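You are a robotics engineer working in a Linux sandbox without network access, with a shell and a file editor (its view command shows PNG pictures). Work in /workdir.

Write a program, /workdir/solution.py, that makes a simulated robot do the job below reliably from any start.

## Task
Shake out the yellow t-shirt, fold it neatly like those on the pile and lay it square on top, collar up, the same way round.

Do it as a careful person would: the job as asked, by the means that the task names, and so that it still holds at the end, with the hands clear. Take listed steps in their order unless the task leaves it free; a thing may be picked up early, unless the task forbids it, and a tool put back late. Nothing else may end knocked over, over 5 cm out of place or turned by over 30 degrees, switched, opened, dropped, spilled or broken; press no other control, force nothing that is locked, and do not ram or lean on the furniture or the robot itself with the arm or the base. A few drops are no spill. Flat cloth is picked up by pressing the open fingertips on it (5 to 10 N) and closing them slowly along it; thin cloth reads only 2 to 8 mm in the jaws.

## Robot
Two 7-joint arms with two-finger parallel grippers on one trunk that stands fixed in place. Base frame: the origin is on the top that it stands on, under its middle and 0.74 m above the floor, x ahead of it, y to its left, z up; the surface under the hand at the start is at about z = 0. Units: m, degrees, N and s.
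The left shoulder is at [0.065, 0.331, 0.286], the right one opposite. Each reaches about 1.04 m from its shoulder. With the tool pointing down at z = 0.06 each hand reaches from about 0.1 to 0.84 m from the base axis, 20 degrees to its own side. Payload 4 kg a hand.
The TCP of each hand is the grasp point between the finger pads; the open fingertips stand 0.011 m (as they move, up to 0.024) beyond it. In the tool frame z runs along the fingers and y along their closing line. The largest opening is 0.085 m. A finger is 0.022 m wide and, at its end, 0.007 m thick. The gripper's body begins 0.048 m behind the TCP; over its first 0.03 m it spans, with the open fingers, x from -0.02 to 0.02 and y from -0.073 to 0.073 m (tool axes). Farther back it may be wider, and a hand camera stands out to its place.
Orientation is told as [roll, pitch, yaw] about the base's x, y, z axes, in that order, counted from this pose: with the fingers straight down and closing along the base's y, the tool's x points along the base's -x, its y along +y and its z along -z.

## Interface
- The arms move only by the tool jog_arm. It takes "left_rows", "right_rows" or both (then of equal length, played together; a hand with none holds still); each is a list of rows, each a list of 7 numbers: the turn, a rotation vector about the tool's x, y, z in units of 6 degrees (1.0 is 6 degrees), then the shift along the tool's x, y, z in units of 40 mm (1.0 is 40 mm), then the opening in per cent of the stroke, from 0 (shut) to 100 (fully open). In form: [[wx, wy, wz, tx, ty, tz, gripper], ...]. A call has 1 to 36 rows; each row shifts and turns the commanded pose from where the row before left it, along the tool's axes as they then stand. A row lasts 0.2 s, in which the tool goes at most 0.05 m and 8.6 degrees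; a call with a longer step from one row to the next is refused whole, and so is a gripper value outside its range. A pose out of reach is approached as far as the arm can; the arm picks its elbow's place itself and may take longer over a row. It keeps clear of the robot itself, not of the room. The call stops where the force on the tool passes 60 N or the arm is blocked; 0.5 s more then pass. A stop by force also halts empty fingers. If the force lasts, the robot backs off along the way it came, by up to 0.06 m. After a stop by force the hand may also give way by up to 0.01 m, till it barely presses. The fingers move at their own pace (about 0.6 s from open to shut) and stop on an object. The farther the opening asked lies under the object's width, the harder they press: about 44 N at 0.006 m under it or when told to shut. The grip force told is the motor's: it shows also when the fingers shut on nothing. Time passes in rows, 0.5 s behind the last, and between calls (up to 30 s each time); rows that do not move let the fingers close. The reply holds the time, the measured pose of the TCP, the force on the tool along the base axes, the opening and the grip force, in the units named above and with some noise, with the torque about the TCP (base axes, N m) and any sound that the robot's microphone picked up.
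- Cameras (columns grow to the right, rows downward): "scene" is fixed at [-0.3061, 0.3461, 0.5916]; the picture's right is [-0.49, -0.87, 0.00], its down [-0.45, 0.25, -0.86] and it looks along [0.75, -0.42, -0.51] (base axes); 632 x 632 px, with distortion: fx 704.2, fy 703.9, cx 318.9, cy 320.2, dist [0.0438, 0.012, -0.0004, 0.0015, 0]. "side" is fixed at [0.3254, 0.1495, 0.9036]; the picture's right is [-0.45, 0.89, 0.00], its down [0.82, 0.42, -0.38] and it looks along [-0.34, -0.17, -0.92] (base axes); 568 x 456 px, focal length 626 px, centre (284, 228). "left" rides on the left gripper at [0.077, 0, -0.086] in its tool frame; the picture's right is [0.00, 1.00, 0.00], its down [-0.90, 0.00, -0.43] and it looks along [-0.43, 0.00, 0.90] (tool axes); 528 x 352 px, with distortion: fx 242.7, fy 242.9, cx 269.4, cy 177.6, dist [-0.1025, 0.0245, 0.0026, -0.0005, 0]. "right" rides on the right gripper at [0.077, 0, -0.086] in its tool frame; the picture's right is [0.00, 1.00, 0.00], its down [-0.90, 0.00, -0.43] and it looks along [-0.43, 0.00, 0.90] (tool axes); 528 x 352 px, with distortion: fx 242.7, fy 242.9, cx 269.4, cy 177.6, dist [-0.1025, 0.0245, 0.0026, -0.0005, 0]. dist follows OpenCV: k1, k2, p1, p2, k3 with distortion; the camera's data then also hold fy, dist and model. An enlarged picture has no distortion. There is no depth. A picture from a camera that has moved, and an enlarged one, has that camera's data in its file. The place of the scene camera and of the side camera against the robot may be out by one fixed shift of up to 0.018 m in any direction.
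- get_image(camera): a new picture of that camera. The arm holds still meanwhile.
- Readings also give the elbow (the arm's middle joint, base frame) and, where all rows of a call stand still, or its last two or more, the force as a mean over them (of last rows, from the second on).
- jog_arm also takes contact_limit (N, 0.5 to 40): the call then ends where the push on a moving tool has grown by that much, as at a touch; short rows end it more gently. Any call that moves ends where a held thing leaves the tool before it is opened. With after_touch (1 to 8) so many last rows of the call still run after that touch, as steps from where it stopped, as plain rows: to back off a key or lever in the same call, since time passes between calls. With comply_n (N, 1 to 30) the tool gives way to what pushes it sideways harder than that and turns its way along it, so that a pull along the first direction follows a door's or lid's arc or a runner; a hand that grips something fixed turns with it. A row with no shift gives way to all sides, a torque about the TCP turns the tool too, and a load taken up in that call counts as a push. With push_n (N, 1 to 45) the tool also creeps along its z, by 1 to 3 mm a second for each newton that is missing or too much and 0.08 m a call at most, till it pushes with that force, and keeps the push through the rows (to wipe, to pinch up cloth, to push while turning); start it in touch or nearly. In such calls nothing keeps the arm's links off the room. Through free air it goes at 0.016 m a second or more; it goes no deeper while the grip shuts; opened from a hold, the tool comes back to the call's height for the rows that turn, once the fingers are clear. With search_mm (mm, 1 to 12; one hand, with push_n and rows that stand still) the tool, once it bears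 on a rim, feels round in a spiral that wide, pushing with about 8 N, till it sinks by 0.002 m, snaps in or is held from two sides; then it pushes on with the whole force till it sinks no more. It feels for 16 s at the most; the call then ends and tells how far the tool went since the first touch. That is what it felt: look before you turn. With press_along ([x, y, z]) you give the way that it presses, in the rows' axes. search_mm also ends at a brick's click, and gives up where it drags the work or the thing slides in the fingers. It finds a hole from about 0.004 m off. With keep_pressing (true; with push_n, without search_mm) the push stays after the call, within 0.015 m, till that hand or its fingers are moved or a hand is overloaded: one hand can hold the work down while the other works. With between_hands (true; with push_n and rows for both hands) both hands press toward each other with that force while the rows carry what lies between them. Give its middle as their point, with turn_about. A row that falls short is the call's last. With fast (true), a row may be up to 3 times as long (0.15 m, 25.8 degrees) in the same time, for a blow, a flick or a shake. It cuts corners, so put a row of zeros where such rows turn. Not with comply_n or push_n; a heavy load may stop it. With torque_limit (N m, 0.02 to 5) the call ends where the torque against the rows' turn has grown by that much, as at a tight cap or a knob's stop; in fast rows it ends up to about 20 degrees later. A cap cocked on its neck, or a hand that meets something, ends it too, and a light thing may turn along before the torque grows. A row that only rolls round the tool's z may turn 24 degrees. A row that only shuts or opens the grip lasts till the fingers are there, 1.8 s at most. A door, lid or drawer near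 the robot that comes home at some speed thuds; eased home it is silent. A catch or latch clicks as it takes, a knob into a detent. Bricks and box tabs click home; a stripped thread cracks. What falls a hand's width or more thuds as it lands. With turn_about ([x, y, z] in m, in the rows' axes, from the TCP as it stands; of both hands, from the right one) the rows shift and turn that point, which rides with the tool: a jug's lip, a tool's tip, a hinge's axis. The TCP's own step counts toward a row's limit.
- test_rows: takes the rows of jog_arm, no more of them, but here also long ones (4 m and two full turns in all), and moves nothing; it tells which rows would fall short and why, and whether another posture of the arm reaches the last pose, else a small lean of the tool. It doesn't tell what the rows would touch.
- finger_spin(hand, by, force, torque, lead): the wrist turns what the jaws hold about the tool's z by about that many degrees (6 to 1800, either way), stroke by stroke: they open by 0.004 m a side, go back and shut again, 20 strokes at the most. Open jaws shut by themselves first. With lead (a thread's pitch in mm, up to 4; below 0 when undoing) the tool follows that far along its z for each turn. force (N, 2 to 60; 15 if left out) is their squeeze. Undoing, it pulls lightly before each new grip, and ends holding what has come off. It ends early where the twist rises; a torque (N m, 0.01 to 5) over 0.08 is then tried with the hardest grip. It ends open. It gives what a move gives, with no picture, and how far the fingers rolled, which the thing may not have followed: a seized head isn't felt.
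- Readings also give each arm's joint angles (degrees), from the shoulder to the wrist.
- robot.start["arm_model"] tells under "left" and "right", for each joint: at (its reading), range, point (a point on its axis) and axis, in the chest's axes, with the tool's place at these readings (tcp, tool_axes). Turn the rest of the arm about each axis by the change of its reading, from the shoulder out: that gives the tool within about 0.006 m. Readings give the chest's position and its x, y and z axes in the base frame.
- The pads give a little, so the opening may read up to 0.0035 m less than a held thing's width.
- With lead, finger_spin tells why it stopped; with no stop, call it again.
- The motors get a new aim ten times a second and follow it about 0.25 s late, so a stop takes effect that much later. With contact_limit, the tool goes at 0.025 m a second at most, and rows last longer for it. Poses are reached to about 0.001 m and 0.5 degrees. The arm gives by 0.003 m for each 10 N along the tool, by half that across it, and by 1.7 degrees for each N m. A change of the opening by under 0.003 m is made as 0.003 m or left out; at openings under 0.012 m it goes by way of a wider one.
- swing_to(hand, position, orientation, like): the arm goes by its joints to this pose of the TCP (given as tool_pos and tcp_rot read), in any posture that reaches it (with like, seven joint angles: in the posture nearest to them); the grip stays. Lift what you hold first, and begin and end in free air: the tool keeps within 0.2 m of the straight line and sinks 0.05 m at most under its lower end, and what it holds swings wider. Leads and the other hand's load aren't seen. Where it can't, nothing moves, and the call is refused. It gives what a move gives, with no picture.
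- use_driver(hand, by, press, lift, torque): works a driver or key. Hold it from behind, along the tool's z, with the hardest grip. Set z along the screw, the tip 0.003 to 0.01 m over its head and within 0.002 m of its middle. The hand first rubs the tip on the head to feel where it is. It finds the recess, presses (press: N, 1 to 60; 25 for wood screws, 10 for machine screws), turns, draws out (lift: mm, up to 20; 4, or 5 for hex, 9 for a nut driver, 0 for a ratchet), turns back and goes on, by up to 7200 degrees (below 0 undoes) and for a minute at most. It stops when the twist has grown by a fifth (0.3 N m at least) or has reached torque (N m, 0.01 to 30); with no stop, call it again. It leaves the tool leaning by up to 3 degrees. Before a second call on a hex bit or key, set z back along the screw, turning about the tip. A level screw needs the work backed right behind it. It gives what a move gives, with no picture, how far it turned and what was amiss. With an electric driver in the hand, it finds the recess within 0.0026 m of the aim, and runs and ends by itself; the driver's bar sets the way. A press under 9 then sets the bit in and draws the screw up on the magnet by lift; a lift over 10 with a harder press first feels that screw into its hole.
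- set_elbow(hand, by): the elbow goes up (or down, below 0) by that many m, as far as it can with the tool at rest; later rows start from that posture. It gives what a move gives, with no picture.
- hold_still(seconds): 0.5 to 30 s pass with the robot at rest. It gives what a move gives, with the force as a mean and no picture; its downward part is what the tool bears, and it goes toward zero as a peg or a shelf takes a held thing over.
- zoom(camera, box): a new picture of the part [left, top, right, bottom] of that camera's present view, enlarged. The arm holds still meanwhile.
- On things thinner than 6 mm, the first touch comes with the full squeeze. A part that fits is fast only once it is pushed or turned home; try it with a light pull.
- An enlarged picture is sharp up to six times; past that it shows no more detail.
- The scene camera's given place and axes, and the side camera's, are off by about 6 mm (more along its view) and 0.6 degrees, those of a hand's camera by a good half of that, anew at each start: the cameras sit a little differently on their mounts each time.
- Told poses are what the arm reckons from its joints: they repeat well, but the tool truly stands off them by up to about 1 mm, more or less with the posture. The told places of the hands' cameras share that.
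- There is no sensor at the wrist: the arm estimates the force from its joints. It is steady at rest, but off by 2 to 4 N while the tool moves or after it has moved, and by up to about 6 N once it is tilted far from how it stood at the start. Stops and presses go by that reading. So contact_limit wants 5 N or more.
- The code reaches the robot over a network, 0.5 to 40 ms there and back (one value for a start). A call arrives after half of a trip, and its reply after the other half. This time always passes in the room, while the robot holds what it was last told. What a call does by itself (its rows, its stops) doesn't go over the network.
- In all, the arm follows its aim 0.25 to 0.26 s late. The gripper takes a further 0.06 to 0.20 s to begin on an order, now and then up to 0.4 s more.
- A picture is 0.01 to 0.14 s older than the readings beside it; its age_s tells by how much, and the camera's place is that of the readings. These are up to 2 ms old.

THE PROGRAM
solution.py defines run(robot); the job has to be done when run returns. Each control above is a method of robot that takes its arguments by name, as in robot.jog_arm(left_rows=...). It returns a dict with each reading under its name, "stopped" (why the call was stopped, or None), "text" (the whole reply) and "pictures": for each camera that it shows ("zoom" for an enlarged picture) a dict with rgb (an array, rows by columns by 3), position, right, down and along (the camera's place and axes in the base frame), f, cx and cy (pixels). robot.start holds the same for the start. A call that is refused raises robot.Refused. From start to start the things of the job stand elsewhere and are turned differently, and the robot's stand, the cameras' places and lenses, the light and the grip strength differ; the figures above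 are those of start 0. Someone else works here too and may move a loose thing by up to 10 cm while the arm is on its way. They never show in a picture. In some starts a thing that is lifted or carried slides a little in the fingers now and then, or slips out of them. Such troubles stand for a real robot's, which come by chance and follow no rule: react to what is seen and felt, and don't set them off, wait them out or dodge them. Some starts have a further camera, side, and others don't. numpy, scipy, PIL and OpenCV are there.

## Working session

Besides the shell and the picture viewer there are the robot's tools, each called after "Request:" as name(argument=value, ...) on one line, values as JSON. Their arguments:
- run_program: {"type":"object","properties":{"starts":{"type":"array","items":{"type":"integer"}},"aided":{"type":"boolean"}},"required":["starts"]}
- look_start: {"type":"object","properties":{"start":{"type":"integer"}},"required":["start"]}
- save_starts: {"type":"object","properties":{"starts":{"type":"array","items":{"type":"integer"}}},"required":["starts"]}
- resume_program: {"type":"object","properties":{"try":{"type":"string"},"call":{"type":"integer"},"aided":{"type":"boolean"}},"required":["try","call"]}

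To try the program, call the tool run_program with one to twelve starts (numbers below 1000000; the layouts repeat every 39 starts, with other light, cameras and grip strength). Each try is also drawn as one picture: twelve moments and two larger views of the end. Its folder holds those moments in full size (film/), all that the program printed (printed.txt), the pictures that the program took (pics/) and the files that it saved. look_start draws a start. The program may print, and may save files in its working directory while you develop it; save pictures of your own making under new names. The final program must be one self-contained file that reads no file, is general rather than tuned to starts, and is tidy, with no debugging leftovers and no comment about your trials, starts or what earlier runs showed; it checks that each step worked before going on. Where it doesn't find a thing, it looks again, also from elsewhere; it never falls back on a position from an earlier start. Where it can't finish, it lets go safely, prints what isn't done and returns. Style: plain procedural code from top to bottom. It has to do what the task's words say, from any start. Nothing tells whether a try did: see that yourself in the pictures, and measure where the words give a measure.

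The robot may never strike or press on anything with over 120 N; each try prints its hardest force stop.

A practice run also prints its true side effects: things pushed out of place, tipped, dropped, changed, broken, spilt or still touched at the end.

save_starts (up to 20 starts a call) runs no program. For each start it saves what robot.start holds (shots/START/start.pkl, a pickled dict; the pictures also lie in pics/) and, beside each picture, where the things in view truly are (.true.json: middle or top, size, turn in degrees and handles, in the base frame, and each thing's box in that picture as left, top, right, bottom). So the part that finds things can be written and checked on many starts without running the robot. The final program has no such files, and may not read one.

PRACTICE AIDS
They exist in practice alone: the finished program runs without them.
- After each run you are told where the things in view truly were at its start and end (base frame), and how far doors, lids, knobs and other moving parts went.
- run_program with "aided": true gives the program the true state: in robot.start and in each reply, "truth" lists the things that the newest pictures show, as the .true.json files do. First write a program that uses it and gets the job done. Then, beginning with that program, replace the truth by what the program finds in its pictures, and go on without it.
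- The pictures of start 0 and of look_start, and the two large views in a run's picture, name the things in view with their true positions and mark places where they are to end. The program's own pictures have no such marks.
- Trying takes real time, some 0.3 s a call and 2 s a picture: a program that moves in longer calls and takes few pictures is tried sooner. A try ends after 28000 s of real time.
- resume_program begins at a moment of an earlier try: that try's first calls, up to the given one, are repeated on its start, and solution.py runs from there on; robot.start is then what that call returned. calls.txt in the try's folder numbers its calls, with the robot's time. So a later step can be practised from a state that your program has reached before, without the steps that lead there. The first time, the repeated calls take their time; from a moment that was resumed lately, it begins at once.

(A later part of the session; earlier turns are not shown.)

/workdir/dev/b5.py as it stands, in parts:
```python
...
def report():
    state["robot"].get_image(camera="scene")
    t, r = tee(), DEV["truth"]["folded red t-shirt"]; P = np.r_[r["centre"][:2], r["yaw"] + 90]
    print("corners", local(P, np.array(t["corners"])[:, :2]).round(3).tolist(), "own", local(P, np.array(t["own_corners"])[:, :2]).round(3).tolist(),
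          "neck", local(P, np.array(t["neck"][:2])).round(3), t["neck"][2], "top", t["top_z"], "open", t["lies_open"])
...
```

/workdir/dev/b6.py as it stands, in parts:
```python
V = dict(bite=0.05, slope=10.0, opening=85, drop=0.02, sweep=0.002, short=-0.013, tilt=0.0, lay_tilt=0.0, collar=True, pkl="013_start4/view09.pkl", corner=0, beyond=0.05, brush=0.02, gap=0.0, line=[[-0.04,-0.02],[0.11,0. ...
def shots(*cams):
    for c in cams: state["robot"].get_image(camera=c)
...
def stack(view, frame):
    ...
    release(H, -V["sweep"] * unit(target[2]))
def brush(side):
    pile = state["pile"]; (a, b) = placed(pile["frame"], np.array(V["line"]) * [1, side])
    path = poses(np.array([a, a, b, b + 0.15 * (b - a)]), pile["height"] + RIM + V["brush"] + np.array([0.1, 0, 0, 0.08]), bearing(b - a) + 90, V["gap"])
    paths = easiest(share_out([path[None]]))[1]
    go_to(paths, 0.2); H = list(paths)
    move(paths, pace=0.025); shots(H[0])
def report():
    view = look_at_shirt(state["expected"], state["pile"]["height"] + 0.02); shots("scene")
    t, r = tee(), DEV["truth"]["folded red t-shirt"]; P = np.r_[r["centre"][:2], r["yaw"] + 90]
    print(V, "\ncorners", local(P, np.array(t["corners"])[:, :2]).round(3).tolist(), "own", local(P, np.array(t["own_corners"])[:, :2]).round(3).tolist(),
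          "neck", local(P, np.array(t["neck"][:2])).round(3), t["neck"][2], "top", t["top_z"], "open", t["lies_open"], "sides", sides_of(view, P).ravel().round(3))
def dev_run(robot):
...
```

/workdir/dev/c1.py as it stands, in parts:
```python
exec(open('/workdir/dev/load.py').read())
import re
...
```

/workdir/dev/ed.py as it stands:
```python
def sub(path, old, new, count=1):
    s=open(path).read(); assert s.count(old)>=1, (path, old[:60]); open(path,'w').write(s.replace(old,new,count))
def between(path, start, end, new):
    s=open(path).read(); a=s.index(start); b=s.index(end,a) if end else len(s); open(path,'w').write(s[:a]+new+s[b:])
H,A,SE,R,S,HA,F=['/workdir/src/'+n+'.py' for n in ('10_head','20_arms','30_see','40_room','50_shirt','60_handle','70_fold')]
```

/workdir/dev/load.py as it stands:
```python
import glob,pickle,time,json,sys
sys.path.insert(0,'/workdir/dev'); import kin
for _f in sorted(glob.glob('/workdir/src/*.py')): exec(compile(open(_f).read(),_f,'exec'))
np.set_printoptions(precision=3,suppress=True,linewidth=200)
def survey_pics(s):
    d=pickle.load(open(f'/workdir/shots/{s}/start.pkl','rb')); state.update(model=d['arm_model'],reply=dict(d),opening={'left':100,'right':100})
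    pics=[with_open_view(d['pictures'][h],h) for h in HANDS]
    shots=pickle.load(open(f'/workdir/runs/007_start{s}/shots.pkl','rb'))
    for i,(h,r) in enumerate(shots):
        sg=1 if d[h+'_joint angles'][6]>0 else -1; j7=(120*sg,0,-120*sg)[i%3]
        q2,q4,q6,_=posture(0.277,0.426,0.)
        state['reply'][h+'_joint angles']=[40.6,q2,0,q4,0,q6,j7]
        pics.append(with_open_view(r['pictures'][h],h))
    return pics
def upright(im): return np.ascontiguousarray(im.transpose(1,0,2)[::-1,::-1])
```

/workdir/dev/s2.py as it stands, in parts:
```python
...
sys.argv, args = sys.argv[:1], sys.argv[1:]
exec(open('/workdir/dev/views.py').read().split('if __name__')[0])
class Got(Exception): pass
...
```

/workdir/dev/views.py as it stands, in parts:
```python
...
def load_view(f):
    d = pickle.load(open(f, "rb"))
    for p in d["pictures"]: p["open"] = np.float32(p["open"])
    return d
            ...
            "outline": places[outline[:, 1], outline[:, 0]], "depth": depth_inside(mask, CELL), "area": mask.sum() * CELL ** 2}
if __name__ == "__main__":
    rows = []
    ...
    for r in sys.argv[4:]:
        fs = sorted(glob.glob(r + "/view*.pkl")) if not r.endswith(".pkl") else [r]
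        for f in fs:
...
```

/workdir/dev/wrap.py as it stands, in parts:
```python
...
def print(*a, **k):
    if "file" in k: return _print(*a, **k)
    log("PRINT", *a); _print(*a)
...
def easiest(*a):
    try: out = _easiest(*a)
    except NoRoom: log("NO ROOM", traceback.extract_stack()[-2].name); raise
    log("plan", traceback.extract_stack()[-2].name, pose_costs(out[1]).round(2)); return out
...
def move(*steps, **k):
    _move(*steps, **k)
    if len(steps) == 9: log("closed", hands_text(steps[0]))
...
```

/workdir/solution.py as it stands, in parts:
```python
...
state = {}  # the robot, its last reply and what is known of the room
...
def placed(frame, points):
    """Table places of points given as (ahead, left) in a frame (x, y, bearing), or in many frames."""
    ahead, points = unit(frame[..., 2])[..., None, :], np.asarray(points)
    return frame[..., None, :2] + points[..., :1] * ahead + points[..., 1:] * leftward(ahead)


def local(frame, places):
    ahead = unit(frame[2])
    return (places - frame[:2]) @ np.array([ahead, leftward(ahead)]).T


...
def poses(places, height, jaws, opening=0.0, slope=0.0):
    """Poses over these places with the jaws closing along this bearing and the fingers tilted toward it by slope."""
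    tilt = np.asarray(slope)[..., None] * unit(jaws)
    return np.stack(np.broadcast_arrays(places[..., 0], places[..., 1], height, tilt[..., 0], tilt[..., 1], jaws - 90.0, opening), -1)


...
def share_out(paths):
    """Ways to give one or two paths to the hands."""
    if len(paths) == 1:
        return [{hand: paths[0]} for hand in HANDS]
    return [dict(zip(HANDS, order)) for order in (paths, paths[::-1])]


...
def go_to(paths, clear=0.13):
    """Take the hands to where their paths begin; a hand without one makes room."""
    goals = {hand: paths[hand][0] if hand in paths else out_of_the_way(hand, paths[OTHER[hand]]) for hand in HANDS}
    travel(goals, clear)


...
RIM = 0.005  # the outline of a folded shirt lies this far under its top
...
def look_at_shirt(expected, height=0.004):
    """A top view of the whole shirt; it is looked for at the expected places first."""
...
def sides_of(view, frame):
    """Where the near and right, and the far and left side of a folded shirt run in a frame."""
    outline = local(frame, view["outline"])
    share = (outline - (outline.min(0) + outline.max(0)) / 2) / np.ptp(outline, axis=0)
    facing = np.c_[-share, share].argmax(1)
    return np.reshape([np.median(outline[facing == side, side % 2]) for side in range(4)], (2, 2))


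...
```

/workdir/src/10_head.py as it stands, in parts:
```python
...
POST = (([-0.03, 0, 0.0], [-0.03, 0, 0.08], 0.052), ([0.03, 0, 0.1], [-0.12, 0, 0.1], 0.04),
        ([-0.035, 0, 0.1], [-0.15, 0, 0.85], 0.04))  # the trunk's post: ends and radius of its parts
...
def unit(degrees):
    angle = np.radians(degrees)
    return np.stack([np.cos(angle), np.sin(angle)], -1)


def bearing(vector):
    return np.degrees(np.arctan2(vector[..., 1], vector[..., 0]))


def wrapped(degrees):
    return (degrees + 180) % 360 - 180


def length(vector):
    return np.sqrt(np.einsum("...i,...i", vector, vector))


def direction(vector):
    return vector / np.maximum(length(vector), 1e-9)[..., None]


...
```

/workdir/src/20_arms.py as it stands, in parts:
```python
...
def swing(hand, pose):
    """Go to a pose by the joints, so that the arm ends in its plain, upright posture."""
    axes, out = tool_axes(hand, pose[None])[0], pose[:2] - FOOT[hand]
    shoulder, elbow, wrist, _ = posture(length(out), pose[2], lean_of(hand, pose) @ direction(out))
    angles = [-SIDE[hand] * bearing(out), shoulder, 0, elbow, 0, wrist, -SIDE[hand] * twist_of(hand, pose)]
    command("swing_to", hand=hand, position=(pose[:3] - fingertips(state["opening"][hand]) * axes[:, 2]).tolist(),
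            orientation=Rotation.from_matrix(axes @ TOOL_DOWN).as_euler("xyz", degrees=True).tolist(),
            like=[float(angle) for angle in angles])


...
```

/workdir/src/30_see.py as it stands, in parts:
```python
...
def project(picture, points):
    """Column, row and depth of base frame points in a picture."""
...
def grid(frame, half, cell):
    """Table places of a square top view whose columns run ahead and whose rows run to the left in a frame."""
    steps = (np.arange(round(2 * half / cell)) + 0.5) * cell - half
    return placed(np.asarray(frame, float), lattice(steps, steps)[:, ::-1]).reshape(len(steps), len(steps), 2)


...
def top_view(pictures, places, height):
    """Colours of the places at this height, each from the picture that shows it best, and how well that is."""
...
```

View /workdir/v/a.png

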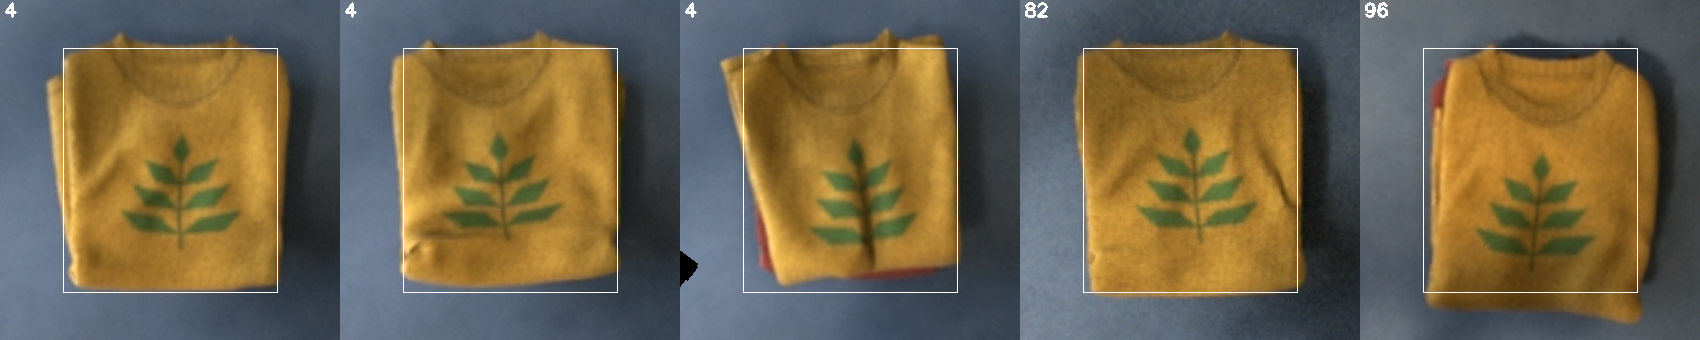

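```bash
cd /workdir; python3 - <<'EOF'
exec(open('/workdir/dev/ed.py').read())
B='/workdir/dev/b6.py'
sub(B,'corner=0, beyond=0.05,','corner=0, beyond=0.05, spread=0.012, at=-0.075, nudge=0.012,')
sub(B,'''def report():''','''def spread():
    pile = state["pile"]; a = placed(pile["frame"], [[V["at"], 0]] * 8)
    path = poses(a, pile["height"] + RIM + V["spread"] + np.array([0.1, 0, 0, 0, 0, 0, 0, 0.08]), pile["frame"][2] + 90, np.array([0, 0, 20, 40, 60, 80, 80, 80]))
    paths = easiest(share_out([path[None]]))[1]
    go_to(paths, 0.2); H = list(paths)
    move(*[{H[0]: p} for p in paths[H[0]]], pace=0.025)
def lie_of(view):
    pile = state["pile"]; outline = view["outline"]; frame = pile["frame"]
    turns = np.arange(-20, 20.1, 0.5); best = None
    for t in turns:
        f = frame + [0, 0, t]; s = sides_of(view, f); o = local(f, outline)
        miss = np.abs(np.stack([o - s[0], o - s[1]])).min((0, 2)).mean()
        if best is None or miss < best[0]: best = miss, np.r_[placed(f, [s.mean(0)])[0], f[2]]
    return best[1]
def nudge():
    pile = state["pile"]; view = look_at_shirt(state["expected"], pile["height"] + 0.02); report(view)
    lie = lie_of(view); print("lie", local(pile["frame"], lie[:2]), lie[2] - pile["frame"][2])
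    goal = np.r_[placed(pile["frame"], [V.get("goal", [0, 0])])[0], pile["frame"][2]]
    fr = np.array([lie, lie, goal, goal])
    path = poses(fr[:, :2], pile["height"] + RIM + V["nudge"] + np.array([0.1, 0, 0, 0.08]), fr[:, 2] + 90, 100.0)
    paths = easiest(share_out([path[None]]))[1]
    go_to(paths, 0.2); H = list(paths)
    move(*[{H[0]: p} for p in paths[H[0]]], pace=0.01 )
def report(view=None):''')
sub(B,'''    view = look_at_shirt(state["expected"], state["pile"]["height"] + 0.02); shots("scene")
    t, r''','''    view = view or look_at_shirt(state["expected"], state["pile"]["height"] + 0.02); shots("scene")
    t, r''')
sub(B,'''    print(V, "\\ncorners"''','''    print("corners"''')
sub(B,'''brush(side)
    report()''','''brush(side)
    if V["spread"]: spread()
    if V["nudge"]: nudge()
    report()''')
sub(B,'''move(paths, pace=0.025); shots(H[0])
def spread''','''move(paths, pace=0.025)
def spread''')
EOF
echo "dict(bite=0.062,sweep=0.03,short=-0.005,brush=0.035)" > dev/variants.txt; cat src/*.py dev/wrap.py dev/b6.py > solution.py
```

```text
(no output)
```

Request:
resume_program(try="013_start4", call=113, aided=true)

```text
start 4: the program ran to its end; ended at 347 s after 34 calls; force stops 0; side effects: none; picture: runs/030_start4/film.png
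truly, at the start (base frame, m): yellow t-shirt middle [0.378, 0.223, 0.03], its own corners (two of the hem, then the upper outer ends) [[0.312, 0.269, 0.002], [0.357, 0.2, 0.005], [0.337, 0.147, 0.001], [0.356, 0.326, 0.001]], the middle of its top edge [0.462, 0.166, 0.009], 17% lying open; folded red t-shirt middle [0.347, -0.27, 0.052], turned -90.0 degrees; folded cream t-shirt middle [0.358, -0.271, 0.031], turned -89.0 degrees; folded green t-shirt middle [0.35, -0.268, 0.01], turned -91.0 degrees
truly, at the end (base frame, m): yellow t-shirt middle [0.351, -0.27, 0.073], its own corners (two of the hem, then the upper outer ends) [[0.47, -0.188, 0.074], [0.477, -0.309, 0.072], [0.375, -0.232, 0.076], [0.399, -0.241, 0.075]], the middle of its top edge [0.459, -0.259, 0.069], 29% lying open; folded red t-shirt middle [0.347, -0.27, 0.052], turned -90.0 degrees; folded cream t-shirt middle [0.358, -0.271, 0.031], turned -89.0 degrees; folded green t-shirt middle [0.35, -0.268, 0.01], turned -91.0 degrees
hanging own [[0.043, 0.001, -0.022], [0.025, 0.009, 0.011], [-0.001, -0.039, -0.037], [-0.001, -0.031, -0.014]] neck [ 0.002 -0.01 ] -0.005 top 0.037 0.0064
corners [[-0.098, -0.11], [0.13, -0.101], [0.117, 0.124], [-0.112, 0.087]] own [[0.123, 0.083], [0.131, -0.039], [0.029, 0.039], [0.053, 0.03]] neck [0.113 0.013] 0.069 top 0.099 open 0.28 sides [-0.102 -0.105  0.122  0.105]
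lie [0.01  0.003] 4.5
corners [[-0.099, -0.11], [0.13, -0.101], [0.117, 0.124], [-0.112, 0.087]] own [[0.123, 0.082], [0.13, -0.039], [0.028, 0.038], [0.052, 0.029]] neck [0.112 0.011] 0.069 top 0.098 open 0.29 sides [-0.102 -0.106  0.12   0.102]
```

```bash
cd /workdir; cat > dev/tops.py <<'EOF'
# all top views of the stacked shirt of some runs in the true pile frame: python3 dev/tops.py out run_dirs...
import sys,glob,pickle,os
sys.argv, args = sys.argv[:1], sys.argv[1:]
exec(open('/workdir/dev/views.py').read().split('if __name__')[0])
tiles=[]
for r in args[1:]:
    for f in sorted(glob.glob(r+'/view*.pkl')):
        d=load_view(f)
        if d['height']<0.04: continue
        t=d['truth'].get('folded red t-shirt'); fr=np.r_[t['centre'][:2],t['yaw']+90] if t else d['pile']['frame']
        pl=np.ascontiguousarray(grid([*fr[:2],fr[2]-90],0.16,0.001)[::-1]); im=np.ascontiguousarray(top_view(d['pictures'],pl,0.072)[0])
        im=cv2.convertScaleAbs(im,alpha=190/np.percentile(im.max(-1),95))
        cv2.rectangle(im,(160-107,160-122),(160+107,160+122),(255,255,255),1); cv2.putText(im,r.split('/')[-1].replace('start','')+' v'+f[-6:-4],(4,16),0,0.55,(255,255,255),2); tiles.append(im)
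n=min(6,len(tiles))
while len(tiles)%n: tiles.append(tiles[0]*0)
cv2.imwrite(args[0],np.vstack([np.hstack(tiles[i:i+n]) for i in range(0,len(tiles),n)])[...,::-1])
EOF
python3 dev/tops.py v/a.png runs/029_start4 runs/030_start4; cat runs/030_start4/printed.txt | cut -c1-250
```

```text
hanging own [[0.043, 0.001, -0.022], [0.025, 0.009, 0.011], [-0.001, -0.039, -0.037], [-0.001, -0.031, -0.014]] neck [ 0.002 -0.01 ] -0.005 top 0.037 0.0064
corners [[-0.098, -0.11], [0.13, -0.101], [0.117, 0.124], [-0.112, 0.087]] own [[0.123, 0.083], [0.131, -0.039], [0.029, 0.039], [0.053, 0.03]] neck [0.113 0.013] 0.069 top 0.099 open 0.28 sides [-0.102 -0.105  0.122  0.105]
lie [0.01  0.003] 4.5
corners [[-0.099, -0.11], [0.13, -0.101], [0.117, 0.124], [-0.112, 0.087]] own [[0.123, 0.082], [0.13, -0.039], [0.028, 0.038], [0.052, 0.029]] neck [0.112 0.011] 0.069 top 0.098 open 0.29 sides [-0.102 -0.106  0.12   0.102]
```

View /workdir/v/a.png

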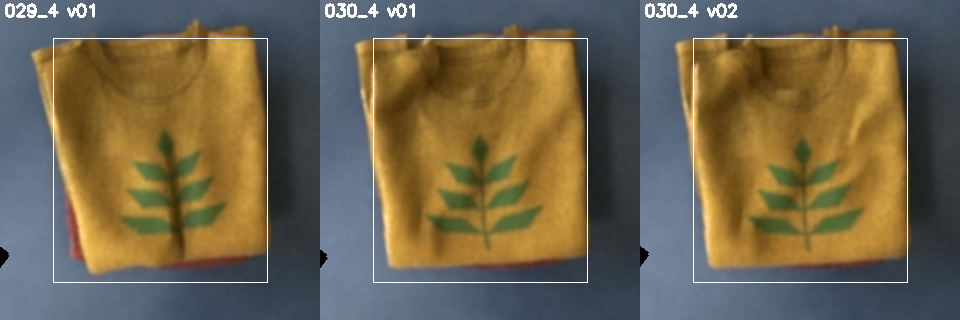

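```bash
cd /workdir; cat > dev/p1.py <<'EOF'
exec(open('/workdir/dev/load.py').read())
import itertools
cands=[]
for f in sorted(glob.glob('runs/02[35]_start*/pics/*.json')):
    if 'true' in f or 'scene' in f or 'side' in f: continue
    p=json.load(open(f))
    if 'position' not in p: continue
    pts=np.linspace([-0.035,0,0.0],[-0.1,0,0.5],12); c,r,d=project(p,pts); ok=(c>5)&(c<523)&(r>5)&(r<200)
    cands.append((ok.sum(),f))
cands.sort(reverse=True); ims=[]; used=[]
for n,f in cands:
    p=json.load(open(f))
    if any(length(np.subtract(p['position'],u))<0.2 for u in used): continue
    used.append(p['position']); im=cv2.imread(f[:-5]+'.png'); im=cv2.convertScaleAbs(cv2.resize(im,None,fx=1.5,fy=1.5),alpha=1.6)
    for a,b,R in POST:
        for q in np.linspace(a,b,9):
            side=direction(np.cross(np.subtract(b,a),q-p['position']))
            for s in (-1,1):
                c,r,d=project(p,q+s*R*side); cv2.circle(im,(int(1.5*c),int(1.5*r)),2,(0,255,0),-1)
            c,r,d=project(p,q); cv2.circle(im,(int(1.5*c),int(1.5*r)),2,(0,0,255),-1)
    ims.append(im); print(f,n,np.round(p['position'],2))
    if len(ims)==4: break
cv2.imwrite('v/a.png',np.vstack([np.hstack(ims[:2]),np.hstack(ims[2:])]))
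EOF
python3 dev/p1.py
```

```text
runs/023_start94/pics/143_left.json 9 [ 0.11 -0.06  0.56]
runs/023_start91/pics/130_left.json 7 [0.26 0.14 0.56]
runs/023_start88/pics/231_left.json 6 [ 0.3  -0.17  0.56]
runs/023_start83/pics/145_right.json 3 [ 0.29 -0.44  0.56]
```

View /workdir/v/a.png

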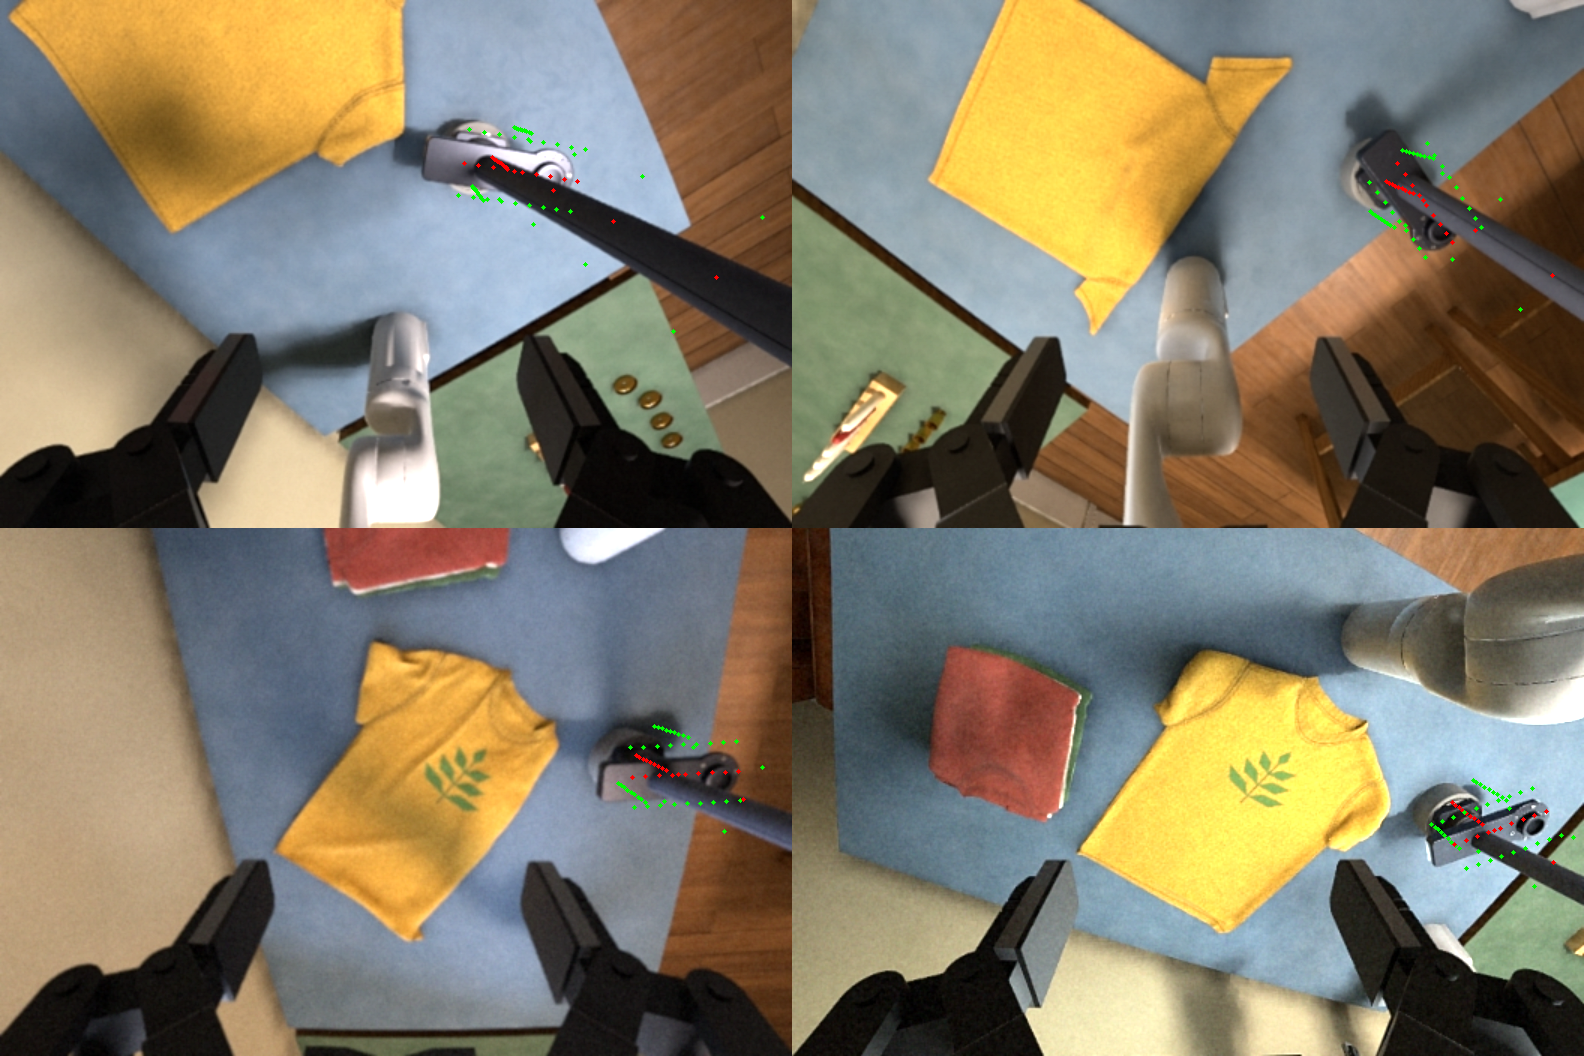

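```bash
cd /workdir; cat > dev/p2.py <<'EOF'
exec(open('/workdir/dev/load.py').read())
cands=[]
axis=lambda z:np.c_[-0.035-0.1533*(z-0.1),0*z,z]
for f in sorted(glob.glob('runs/0[012]*_start*/pics/*.json')):
    if 'true' in f or 'zoom' in f: continue
    p=json.load(open(f))
    if 'position' not in p or length(np.array(p['position'][:2]))>0.6: continue
    h,w=(352,528) if ('left' in f or 'right' in f) else (456,568) if 'side' in f else (632,632)
    c,r,d=project(p,axis(np.linspace(0,0.8,17))); ok=(c>5)&(c<w-5)&(r>5)&(r<(200 if h==352 else h))
    if ok.sum()>6: cands.append((ok.sum(),bearing(np.array(p['position'])-[-0.08,0,0]),f))
cands.sort(reverse=True); ims=[]; used=[]
for n,b,f in cands:
    if sum(abs(wrapped(b-u))<20 for u in used)>1: continue
    used.append(b); p=json.load(open(f)); im=cv2.imread(f[:-5]+'.png')
    z=np.arange(0.85,-0.02,-0.001); lat=np.arange(-0.08,0.08,0.001)
    pts=axis(z)[:,None]+lat[None,:,None]*np.r_[unit(b+90),0]
    c,r,d=project(p,pts); t=cv2.convertScaleAbs(cv2.remap(im,np.float32(c),np.float32(r),cv2.INTER_LINEAR),alpha=1.6)
    for x in (40,60,80,100,120): t[::6,x]=(0,0,255) if x==80 else (0,255,0)
    t[50::100,:12]=(0,255,255); cv2.putText(t,'%d %s'%(b,f.split('start')[1].split('/')[0]),(2,14),0,0.5,(255,255,255),2); ims.append((b,t))
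    if len(ims)==12: break
cv2.imwrite('v/a.png',np.hstack([t for b,t in sorted(ims,key=lambda q:q[0])]))
EOF
python3 dev/p2.py
```

```text
(no output)
```

View /workdir/v/a.png

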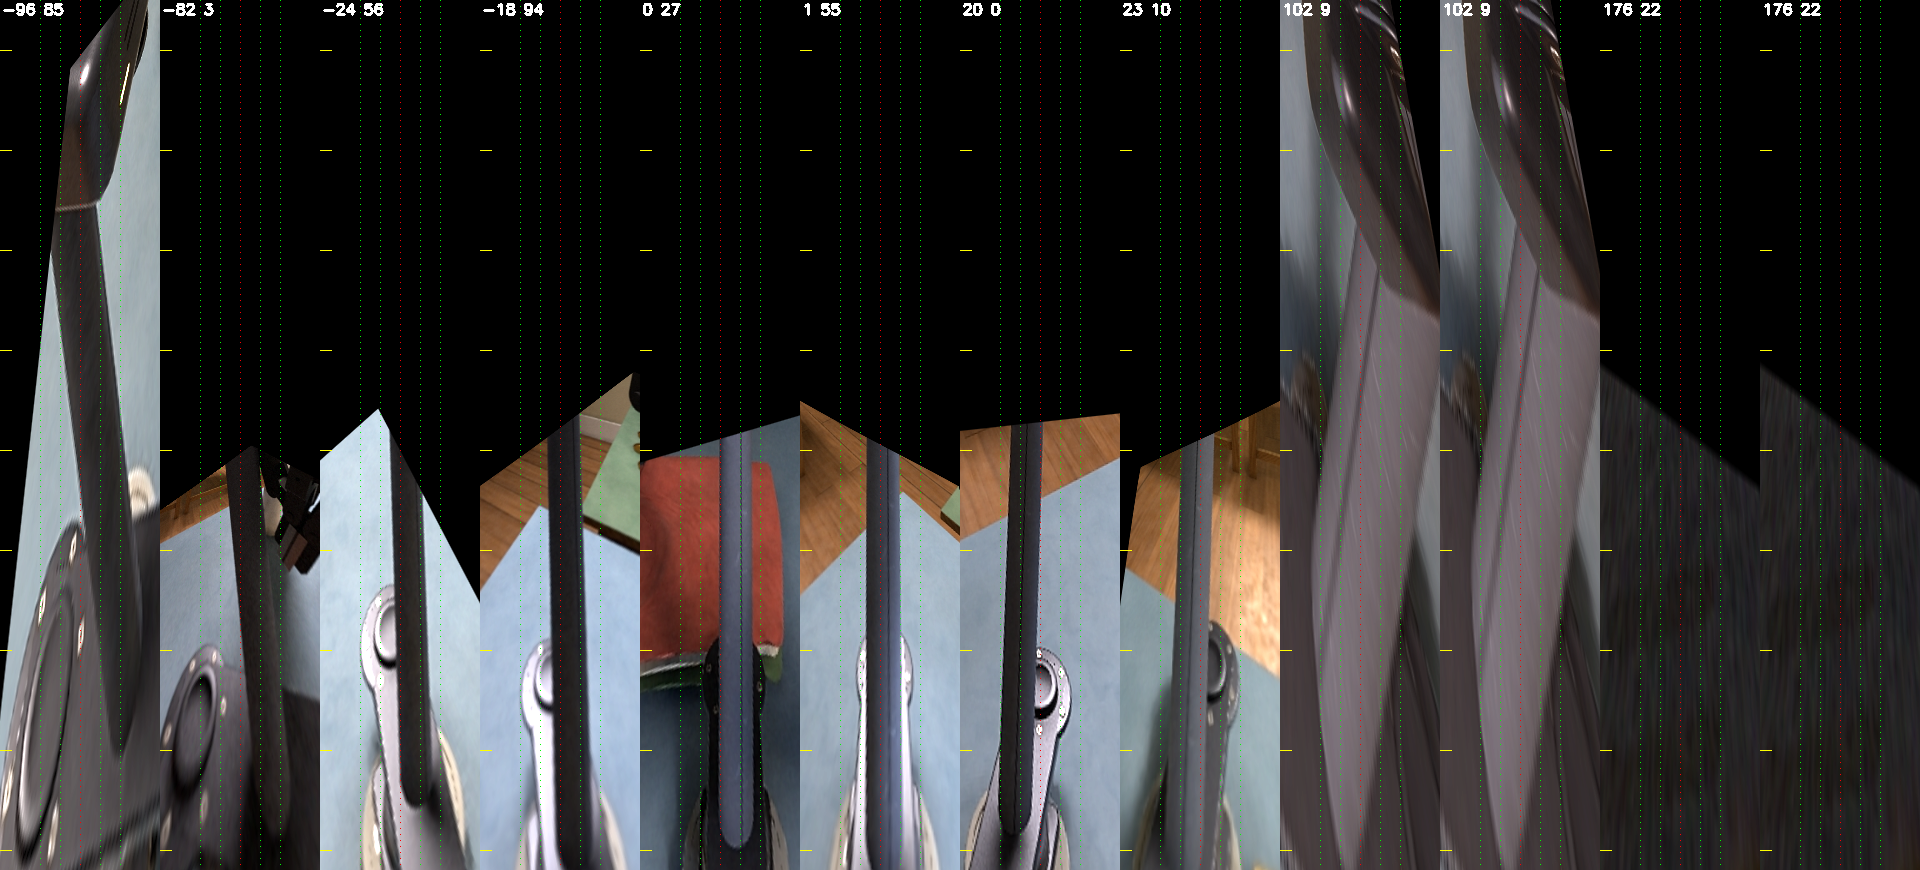

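```bash
cd /workdir; cat dev/s1.py; python3 dev/s1.py 2>&1 | cut -c1-220; cat dev/t8.py dev/why.py
```

```text
import sys
sys.argv, args = sys.argv[:1], sys.argv[1:]
exec(open('/workdir/dev/views.py').read().split('if __name__')[0])
for r in args:
    fs=sorted(glob.glob(r+'/view*.pkl')); d=load_view(fs[-2]); e=load_view(fs[-1]); v=make_view(d); state.update(d['keep']); state['pile']=e['pile']
    L=open(r+'/log.txt').read().split('\n'); fit=[l for l in L if ' fit ' in l][-1]; frame=np.array(fit.split('] [')[-1].split(']')[0].split(),float)
    (near, right), (far, left) = sides_of(v, frame)
    grips = np.r_[placed(frame, [[near + PARCEL_BITE, (left + right) / 2]])[0], frame[2]]
    paths = easiest(sum(map(share_out, carrying(grips[None], far - near)), []))[1]
    o=local(frame,v['outline']); ends=[np.median(o[(np.abs(o[:,1]-y)<0.015)&(o[:,0]<0.3),0]) for y in (-0.08,0.08)]
    t=d['truth']['yellow t-shirt']
    print(r[5:],'near end at R,L',np.round(ends,3),'neck',local(frame,np.array(t['neck'][:2])),'hem corners',local(frame,np.array(t['own_corners'])[:2,:2]).ravel())
    for h,p in paths.items():
        ln=lean_of(h,p); P=state['pile']['frame']
        print('   ',h,'side on pile %+d'%np.sign(local(P,p[-1,:2])[1]),'pinch lean(in,left)',local(np.r_[0,0,frame[2]],ln[0]).round(),'lay lean(collar,left)',local(np.r_[0,0,P[2]],ln[7:]).round().ravel())
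    print('   ',[l.split('pinched')[1] for l in L if 'pinched' in l][-1]); print('   ',[l.split('release')[1] for l in L if 'release' in l][-1])
exec(open('/workdir/dev/t3.py').read().split("if __name__")[0]); exec(open('/workdir/dev/why.py').read())
state['holds']=[]; ROOM_LIMIT=9
for s,f in ((0,[0.109,0.234,-63.47]),(0,[0.294,-0.097,119.7]),(0,[0.14,0.234,-61.5]),(12,[0.097,0.299,-62.453]),(12,[0.126,-0.211,70.752])):
    true_room(LAY[s]); state['pile']['size']=np.array([0.232,0.208]); f=np.array(f); print(s,f)
    grips=[(placed(f,[[BITE,sd]])[0],f[2]) for sd in (0.15,-0.15)]
    print('  lay',why(easiest([laying(f[None],*grips[::o],o,0.3,LENGTH-BITE,EDGE_SLOPE) for o in (1,-1)])[1]))
    for (a,b),lay in [(side_fold([[0.022, sd * HALF_WIDTH], [0.35,0.21*sd]], sd),0.014) for sd in (1,-1)]+[(hem_fold(0,-0.1,0.1),0.022)]:
        print('  fold',why(easiest(share_out(folding(f[None],a,b,lay)))[1]))
        print('     single',[why(easiest(share_out([p]))[1]) for p in folding(f[None],a,b,lay)])
    g=np.r_[placed(f,[[0.215+PARCEL_BITE,0]])[0],f[2]]
    print('  carry',why(easiest(sum(map(share_out,carrying(g[None],0.24)),[]))[1]))
def why(paths):
    out=[]
    for hand,path in paths.items():
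        balls,twist=arm_balls(hand,path),np.abs(twist_of(hand,path)); sh,el,wr,tip=(balls[...,n,:] for n in (0,3,6,-1))
        bend=np.degrees(np.arccos(np.clip(np.sum(direction(wr-el)*direction(tip-wr),-1),-1,1)))
        room=np.concatenate([read_map("wall",balls[...,2:7,:2]),read_map("edge",balls[...,7:,:2])],-1)-(BALL_RADII+WANDER)[2:]
        feet=tuple((joined(FOOT[a],0.0),joined(FOOT[a],0.33),0.05 if a==hand else 0.07) for a in HANDS)
        gaps=np.array([gap_to_line(balls[...,4:,:],s,e)-r-BALL_RADII[4:] for s,e,r in POST+feet]).min(-1)
        pile=state['pile']
        parts={'lim':8*limits(length(wr-sh),bend),'twist':0.004*over(twist-150),'wall':tight(room.min(-1)),'post':tight(gaps[:3].min(0)),'feet':tight(gaps[3:].min(0)),'lean':0.0005*length(lean_of(hand,path))*(path[...,2]<0.01),
               'pile':5*over(0.055-beyond_box(pile["frame"],pile["size"],path[...,:2]))*(path[...,2]<pile["height"])}
        out+=['%s.%s[%d]=%.2f'%(hand[0],k,v.argmax(),v.max()) for k,v in parts.items() if v.max()>0.015]
        out+=['%s@%s'%(hand[0],path[0,:2].round(2))]
    if len(paths)==2:
        c=clash(paths['left'],paths['right'])
        if c.max()>0.015: out.append('clash[%d]=%.2f'%(c.argmax(),c.max()))
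    return ' '.join(out)
```

```bash
cd /workdir; python3 dev/s1.py runs/023_start{82,91,94,85,95,96,108} 2>&1 | grep -v "F\[" | cut -c1-200
```

```text
023_start82 near end at R,L [0.217 0.216] neck [ 0.457 -0.026] hem corners [ 0.433 -0.056  0.43   0.029]
    left side on pile +1 pinch lean(in,left) [10.  7.] lay lean(collar,left) [ 0. -7.  0. -7.  0. -7.  0. -7.  0. -7.  0. -7.]
    right side on pile -1 pinch lean(in,left) [10. -7.] lay lean(collar,left) [ 0.  7.  0.  7.  0.  7.  0.  7.  0.  7. -1.  7.]
023_start91 near end at R,L [0.218 0.219] neck [ 0.459 -0.005] hem corners [ 0.451 -0.051  0.449  0.052]
    left side on pile +1 pinch lean(in,left) [10.  4.] lay lean(collar,left) [  2. -11.   0.  -7.   0.  -7.   0.  -7.   0.  -7.   0.  -7.]
    right side on pile -1 pinch lean(in,left) [10. -7.] lay lean(collar,left) [0. 7. 0. 7. 0. 7. 0. 7. 0. 7. 0. 7.]
023_start94 near end at R,L [0.216 0.216] neck [ 0.459 -0.003] hem corners [ 0.446 -0.033  0.444  0.039]
    left side on pile +1 pinch lean(in,left) [10.  7.] lay lean(collar,left) [  2. -21.  -0. -20.  -4. -22.  -4. -20.  -4. -19.  -2. -16.]
    right side on pile -1 pinch lean(in,left) [10. -7.] lay lean(collar,left) [13. -3.  3.  3.  0.  7.  0.  7.  0.  7.  0.  7.]
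023_start85 near end at R,L [0.218 0.218] neck [ 0.453 -0.002] hem corners [ 0.438 -0.027  0.436  0.035]
    left side on pile +1 pinch lean(in,left) [10.  7.] lay lean(collar,left) [  0. -11.  -3. -14.  -4. -16.  -3. -15.  -0. -14.  -1. -10.]
    right side on pile -1 pinch lean(in,left) [10. -7.] lay lean(collar,left) [ 2.  5. -0.  7. -0.  7. -0.  7. -0.  7. -0.  7.]
023_start95 near end at R,L [0.22  0.215] neck [0.452 0.002] hem corners [ 0.443 -0.046  0.435  0.032]
    left side on pile +1 pinch lean(in,left) [10. 22.] lay lean(collar,left) [ -0. -22.  -2. -19.  -3. -19.  -3. -21.  -3. -20.  -4. -19.]
    right side on pile -1 pinch lean(in,left) [ 9. -7.] lay lean(collar,left) [ 2.  5. -0.  7. -0.  7.  0.  7. -0.  7.  0.  7.]
023_start96 near end at R,L [0.218 0.213] neck [ 0.46  -0.012] hem corners [ 0.431 -0.037  0.428  0.041]
    left side on pile +1 pinch lean(in,left) [10.  7.] lay lean(collar,left) [ -6. -16.  -9. -13.  -6. -16.  -3. -13.  -6. -13.  -6. -13.]
    right side on pile -1 pinch lean(in,left) [10. -7.] lay lean(collar,left) [ 35. -28.  28. -23.  21. -20.  18. -16.  13. -14.  11. -12.]
023_start108 near end at R,L [0.216 0.215] neck [0.452 0.003] hem corners [ 0.435 -0.053  0.424  0.042]
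    left side on pile -1 pinch lean(in,left) [10. -7.] lay lean(collar,left) [-12. -29. -19. -29. -25. -29. -26. -27. -27. -28. -36. -30.]
    right side on pile +1 pinch lean(in,left) [10.  7.] lay lean(collar,left) [ 17. -31.  15. -27.  14. -22.  11. -20.  12. -20.   9. -16.]
```

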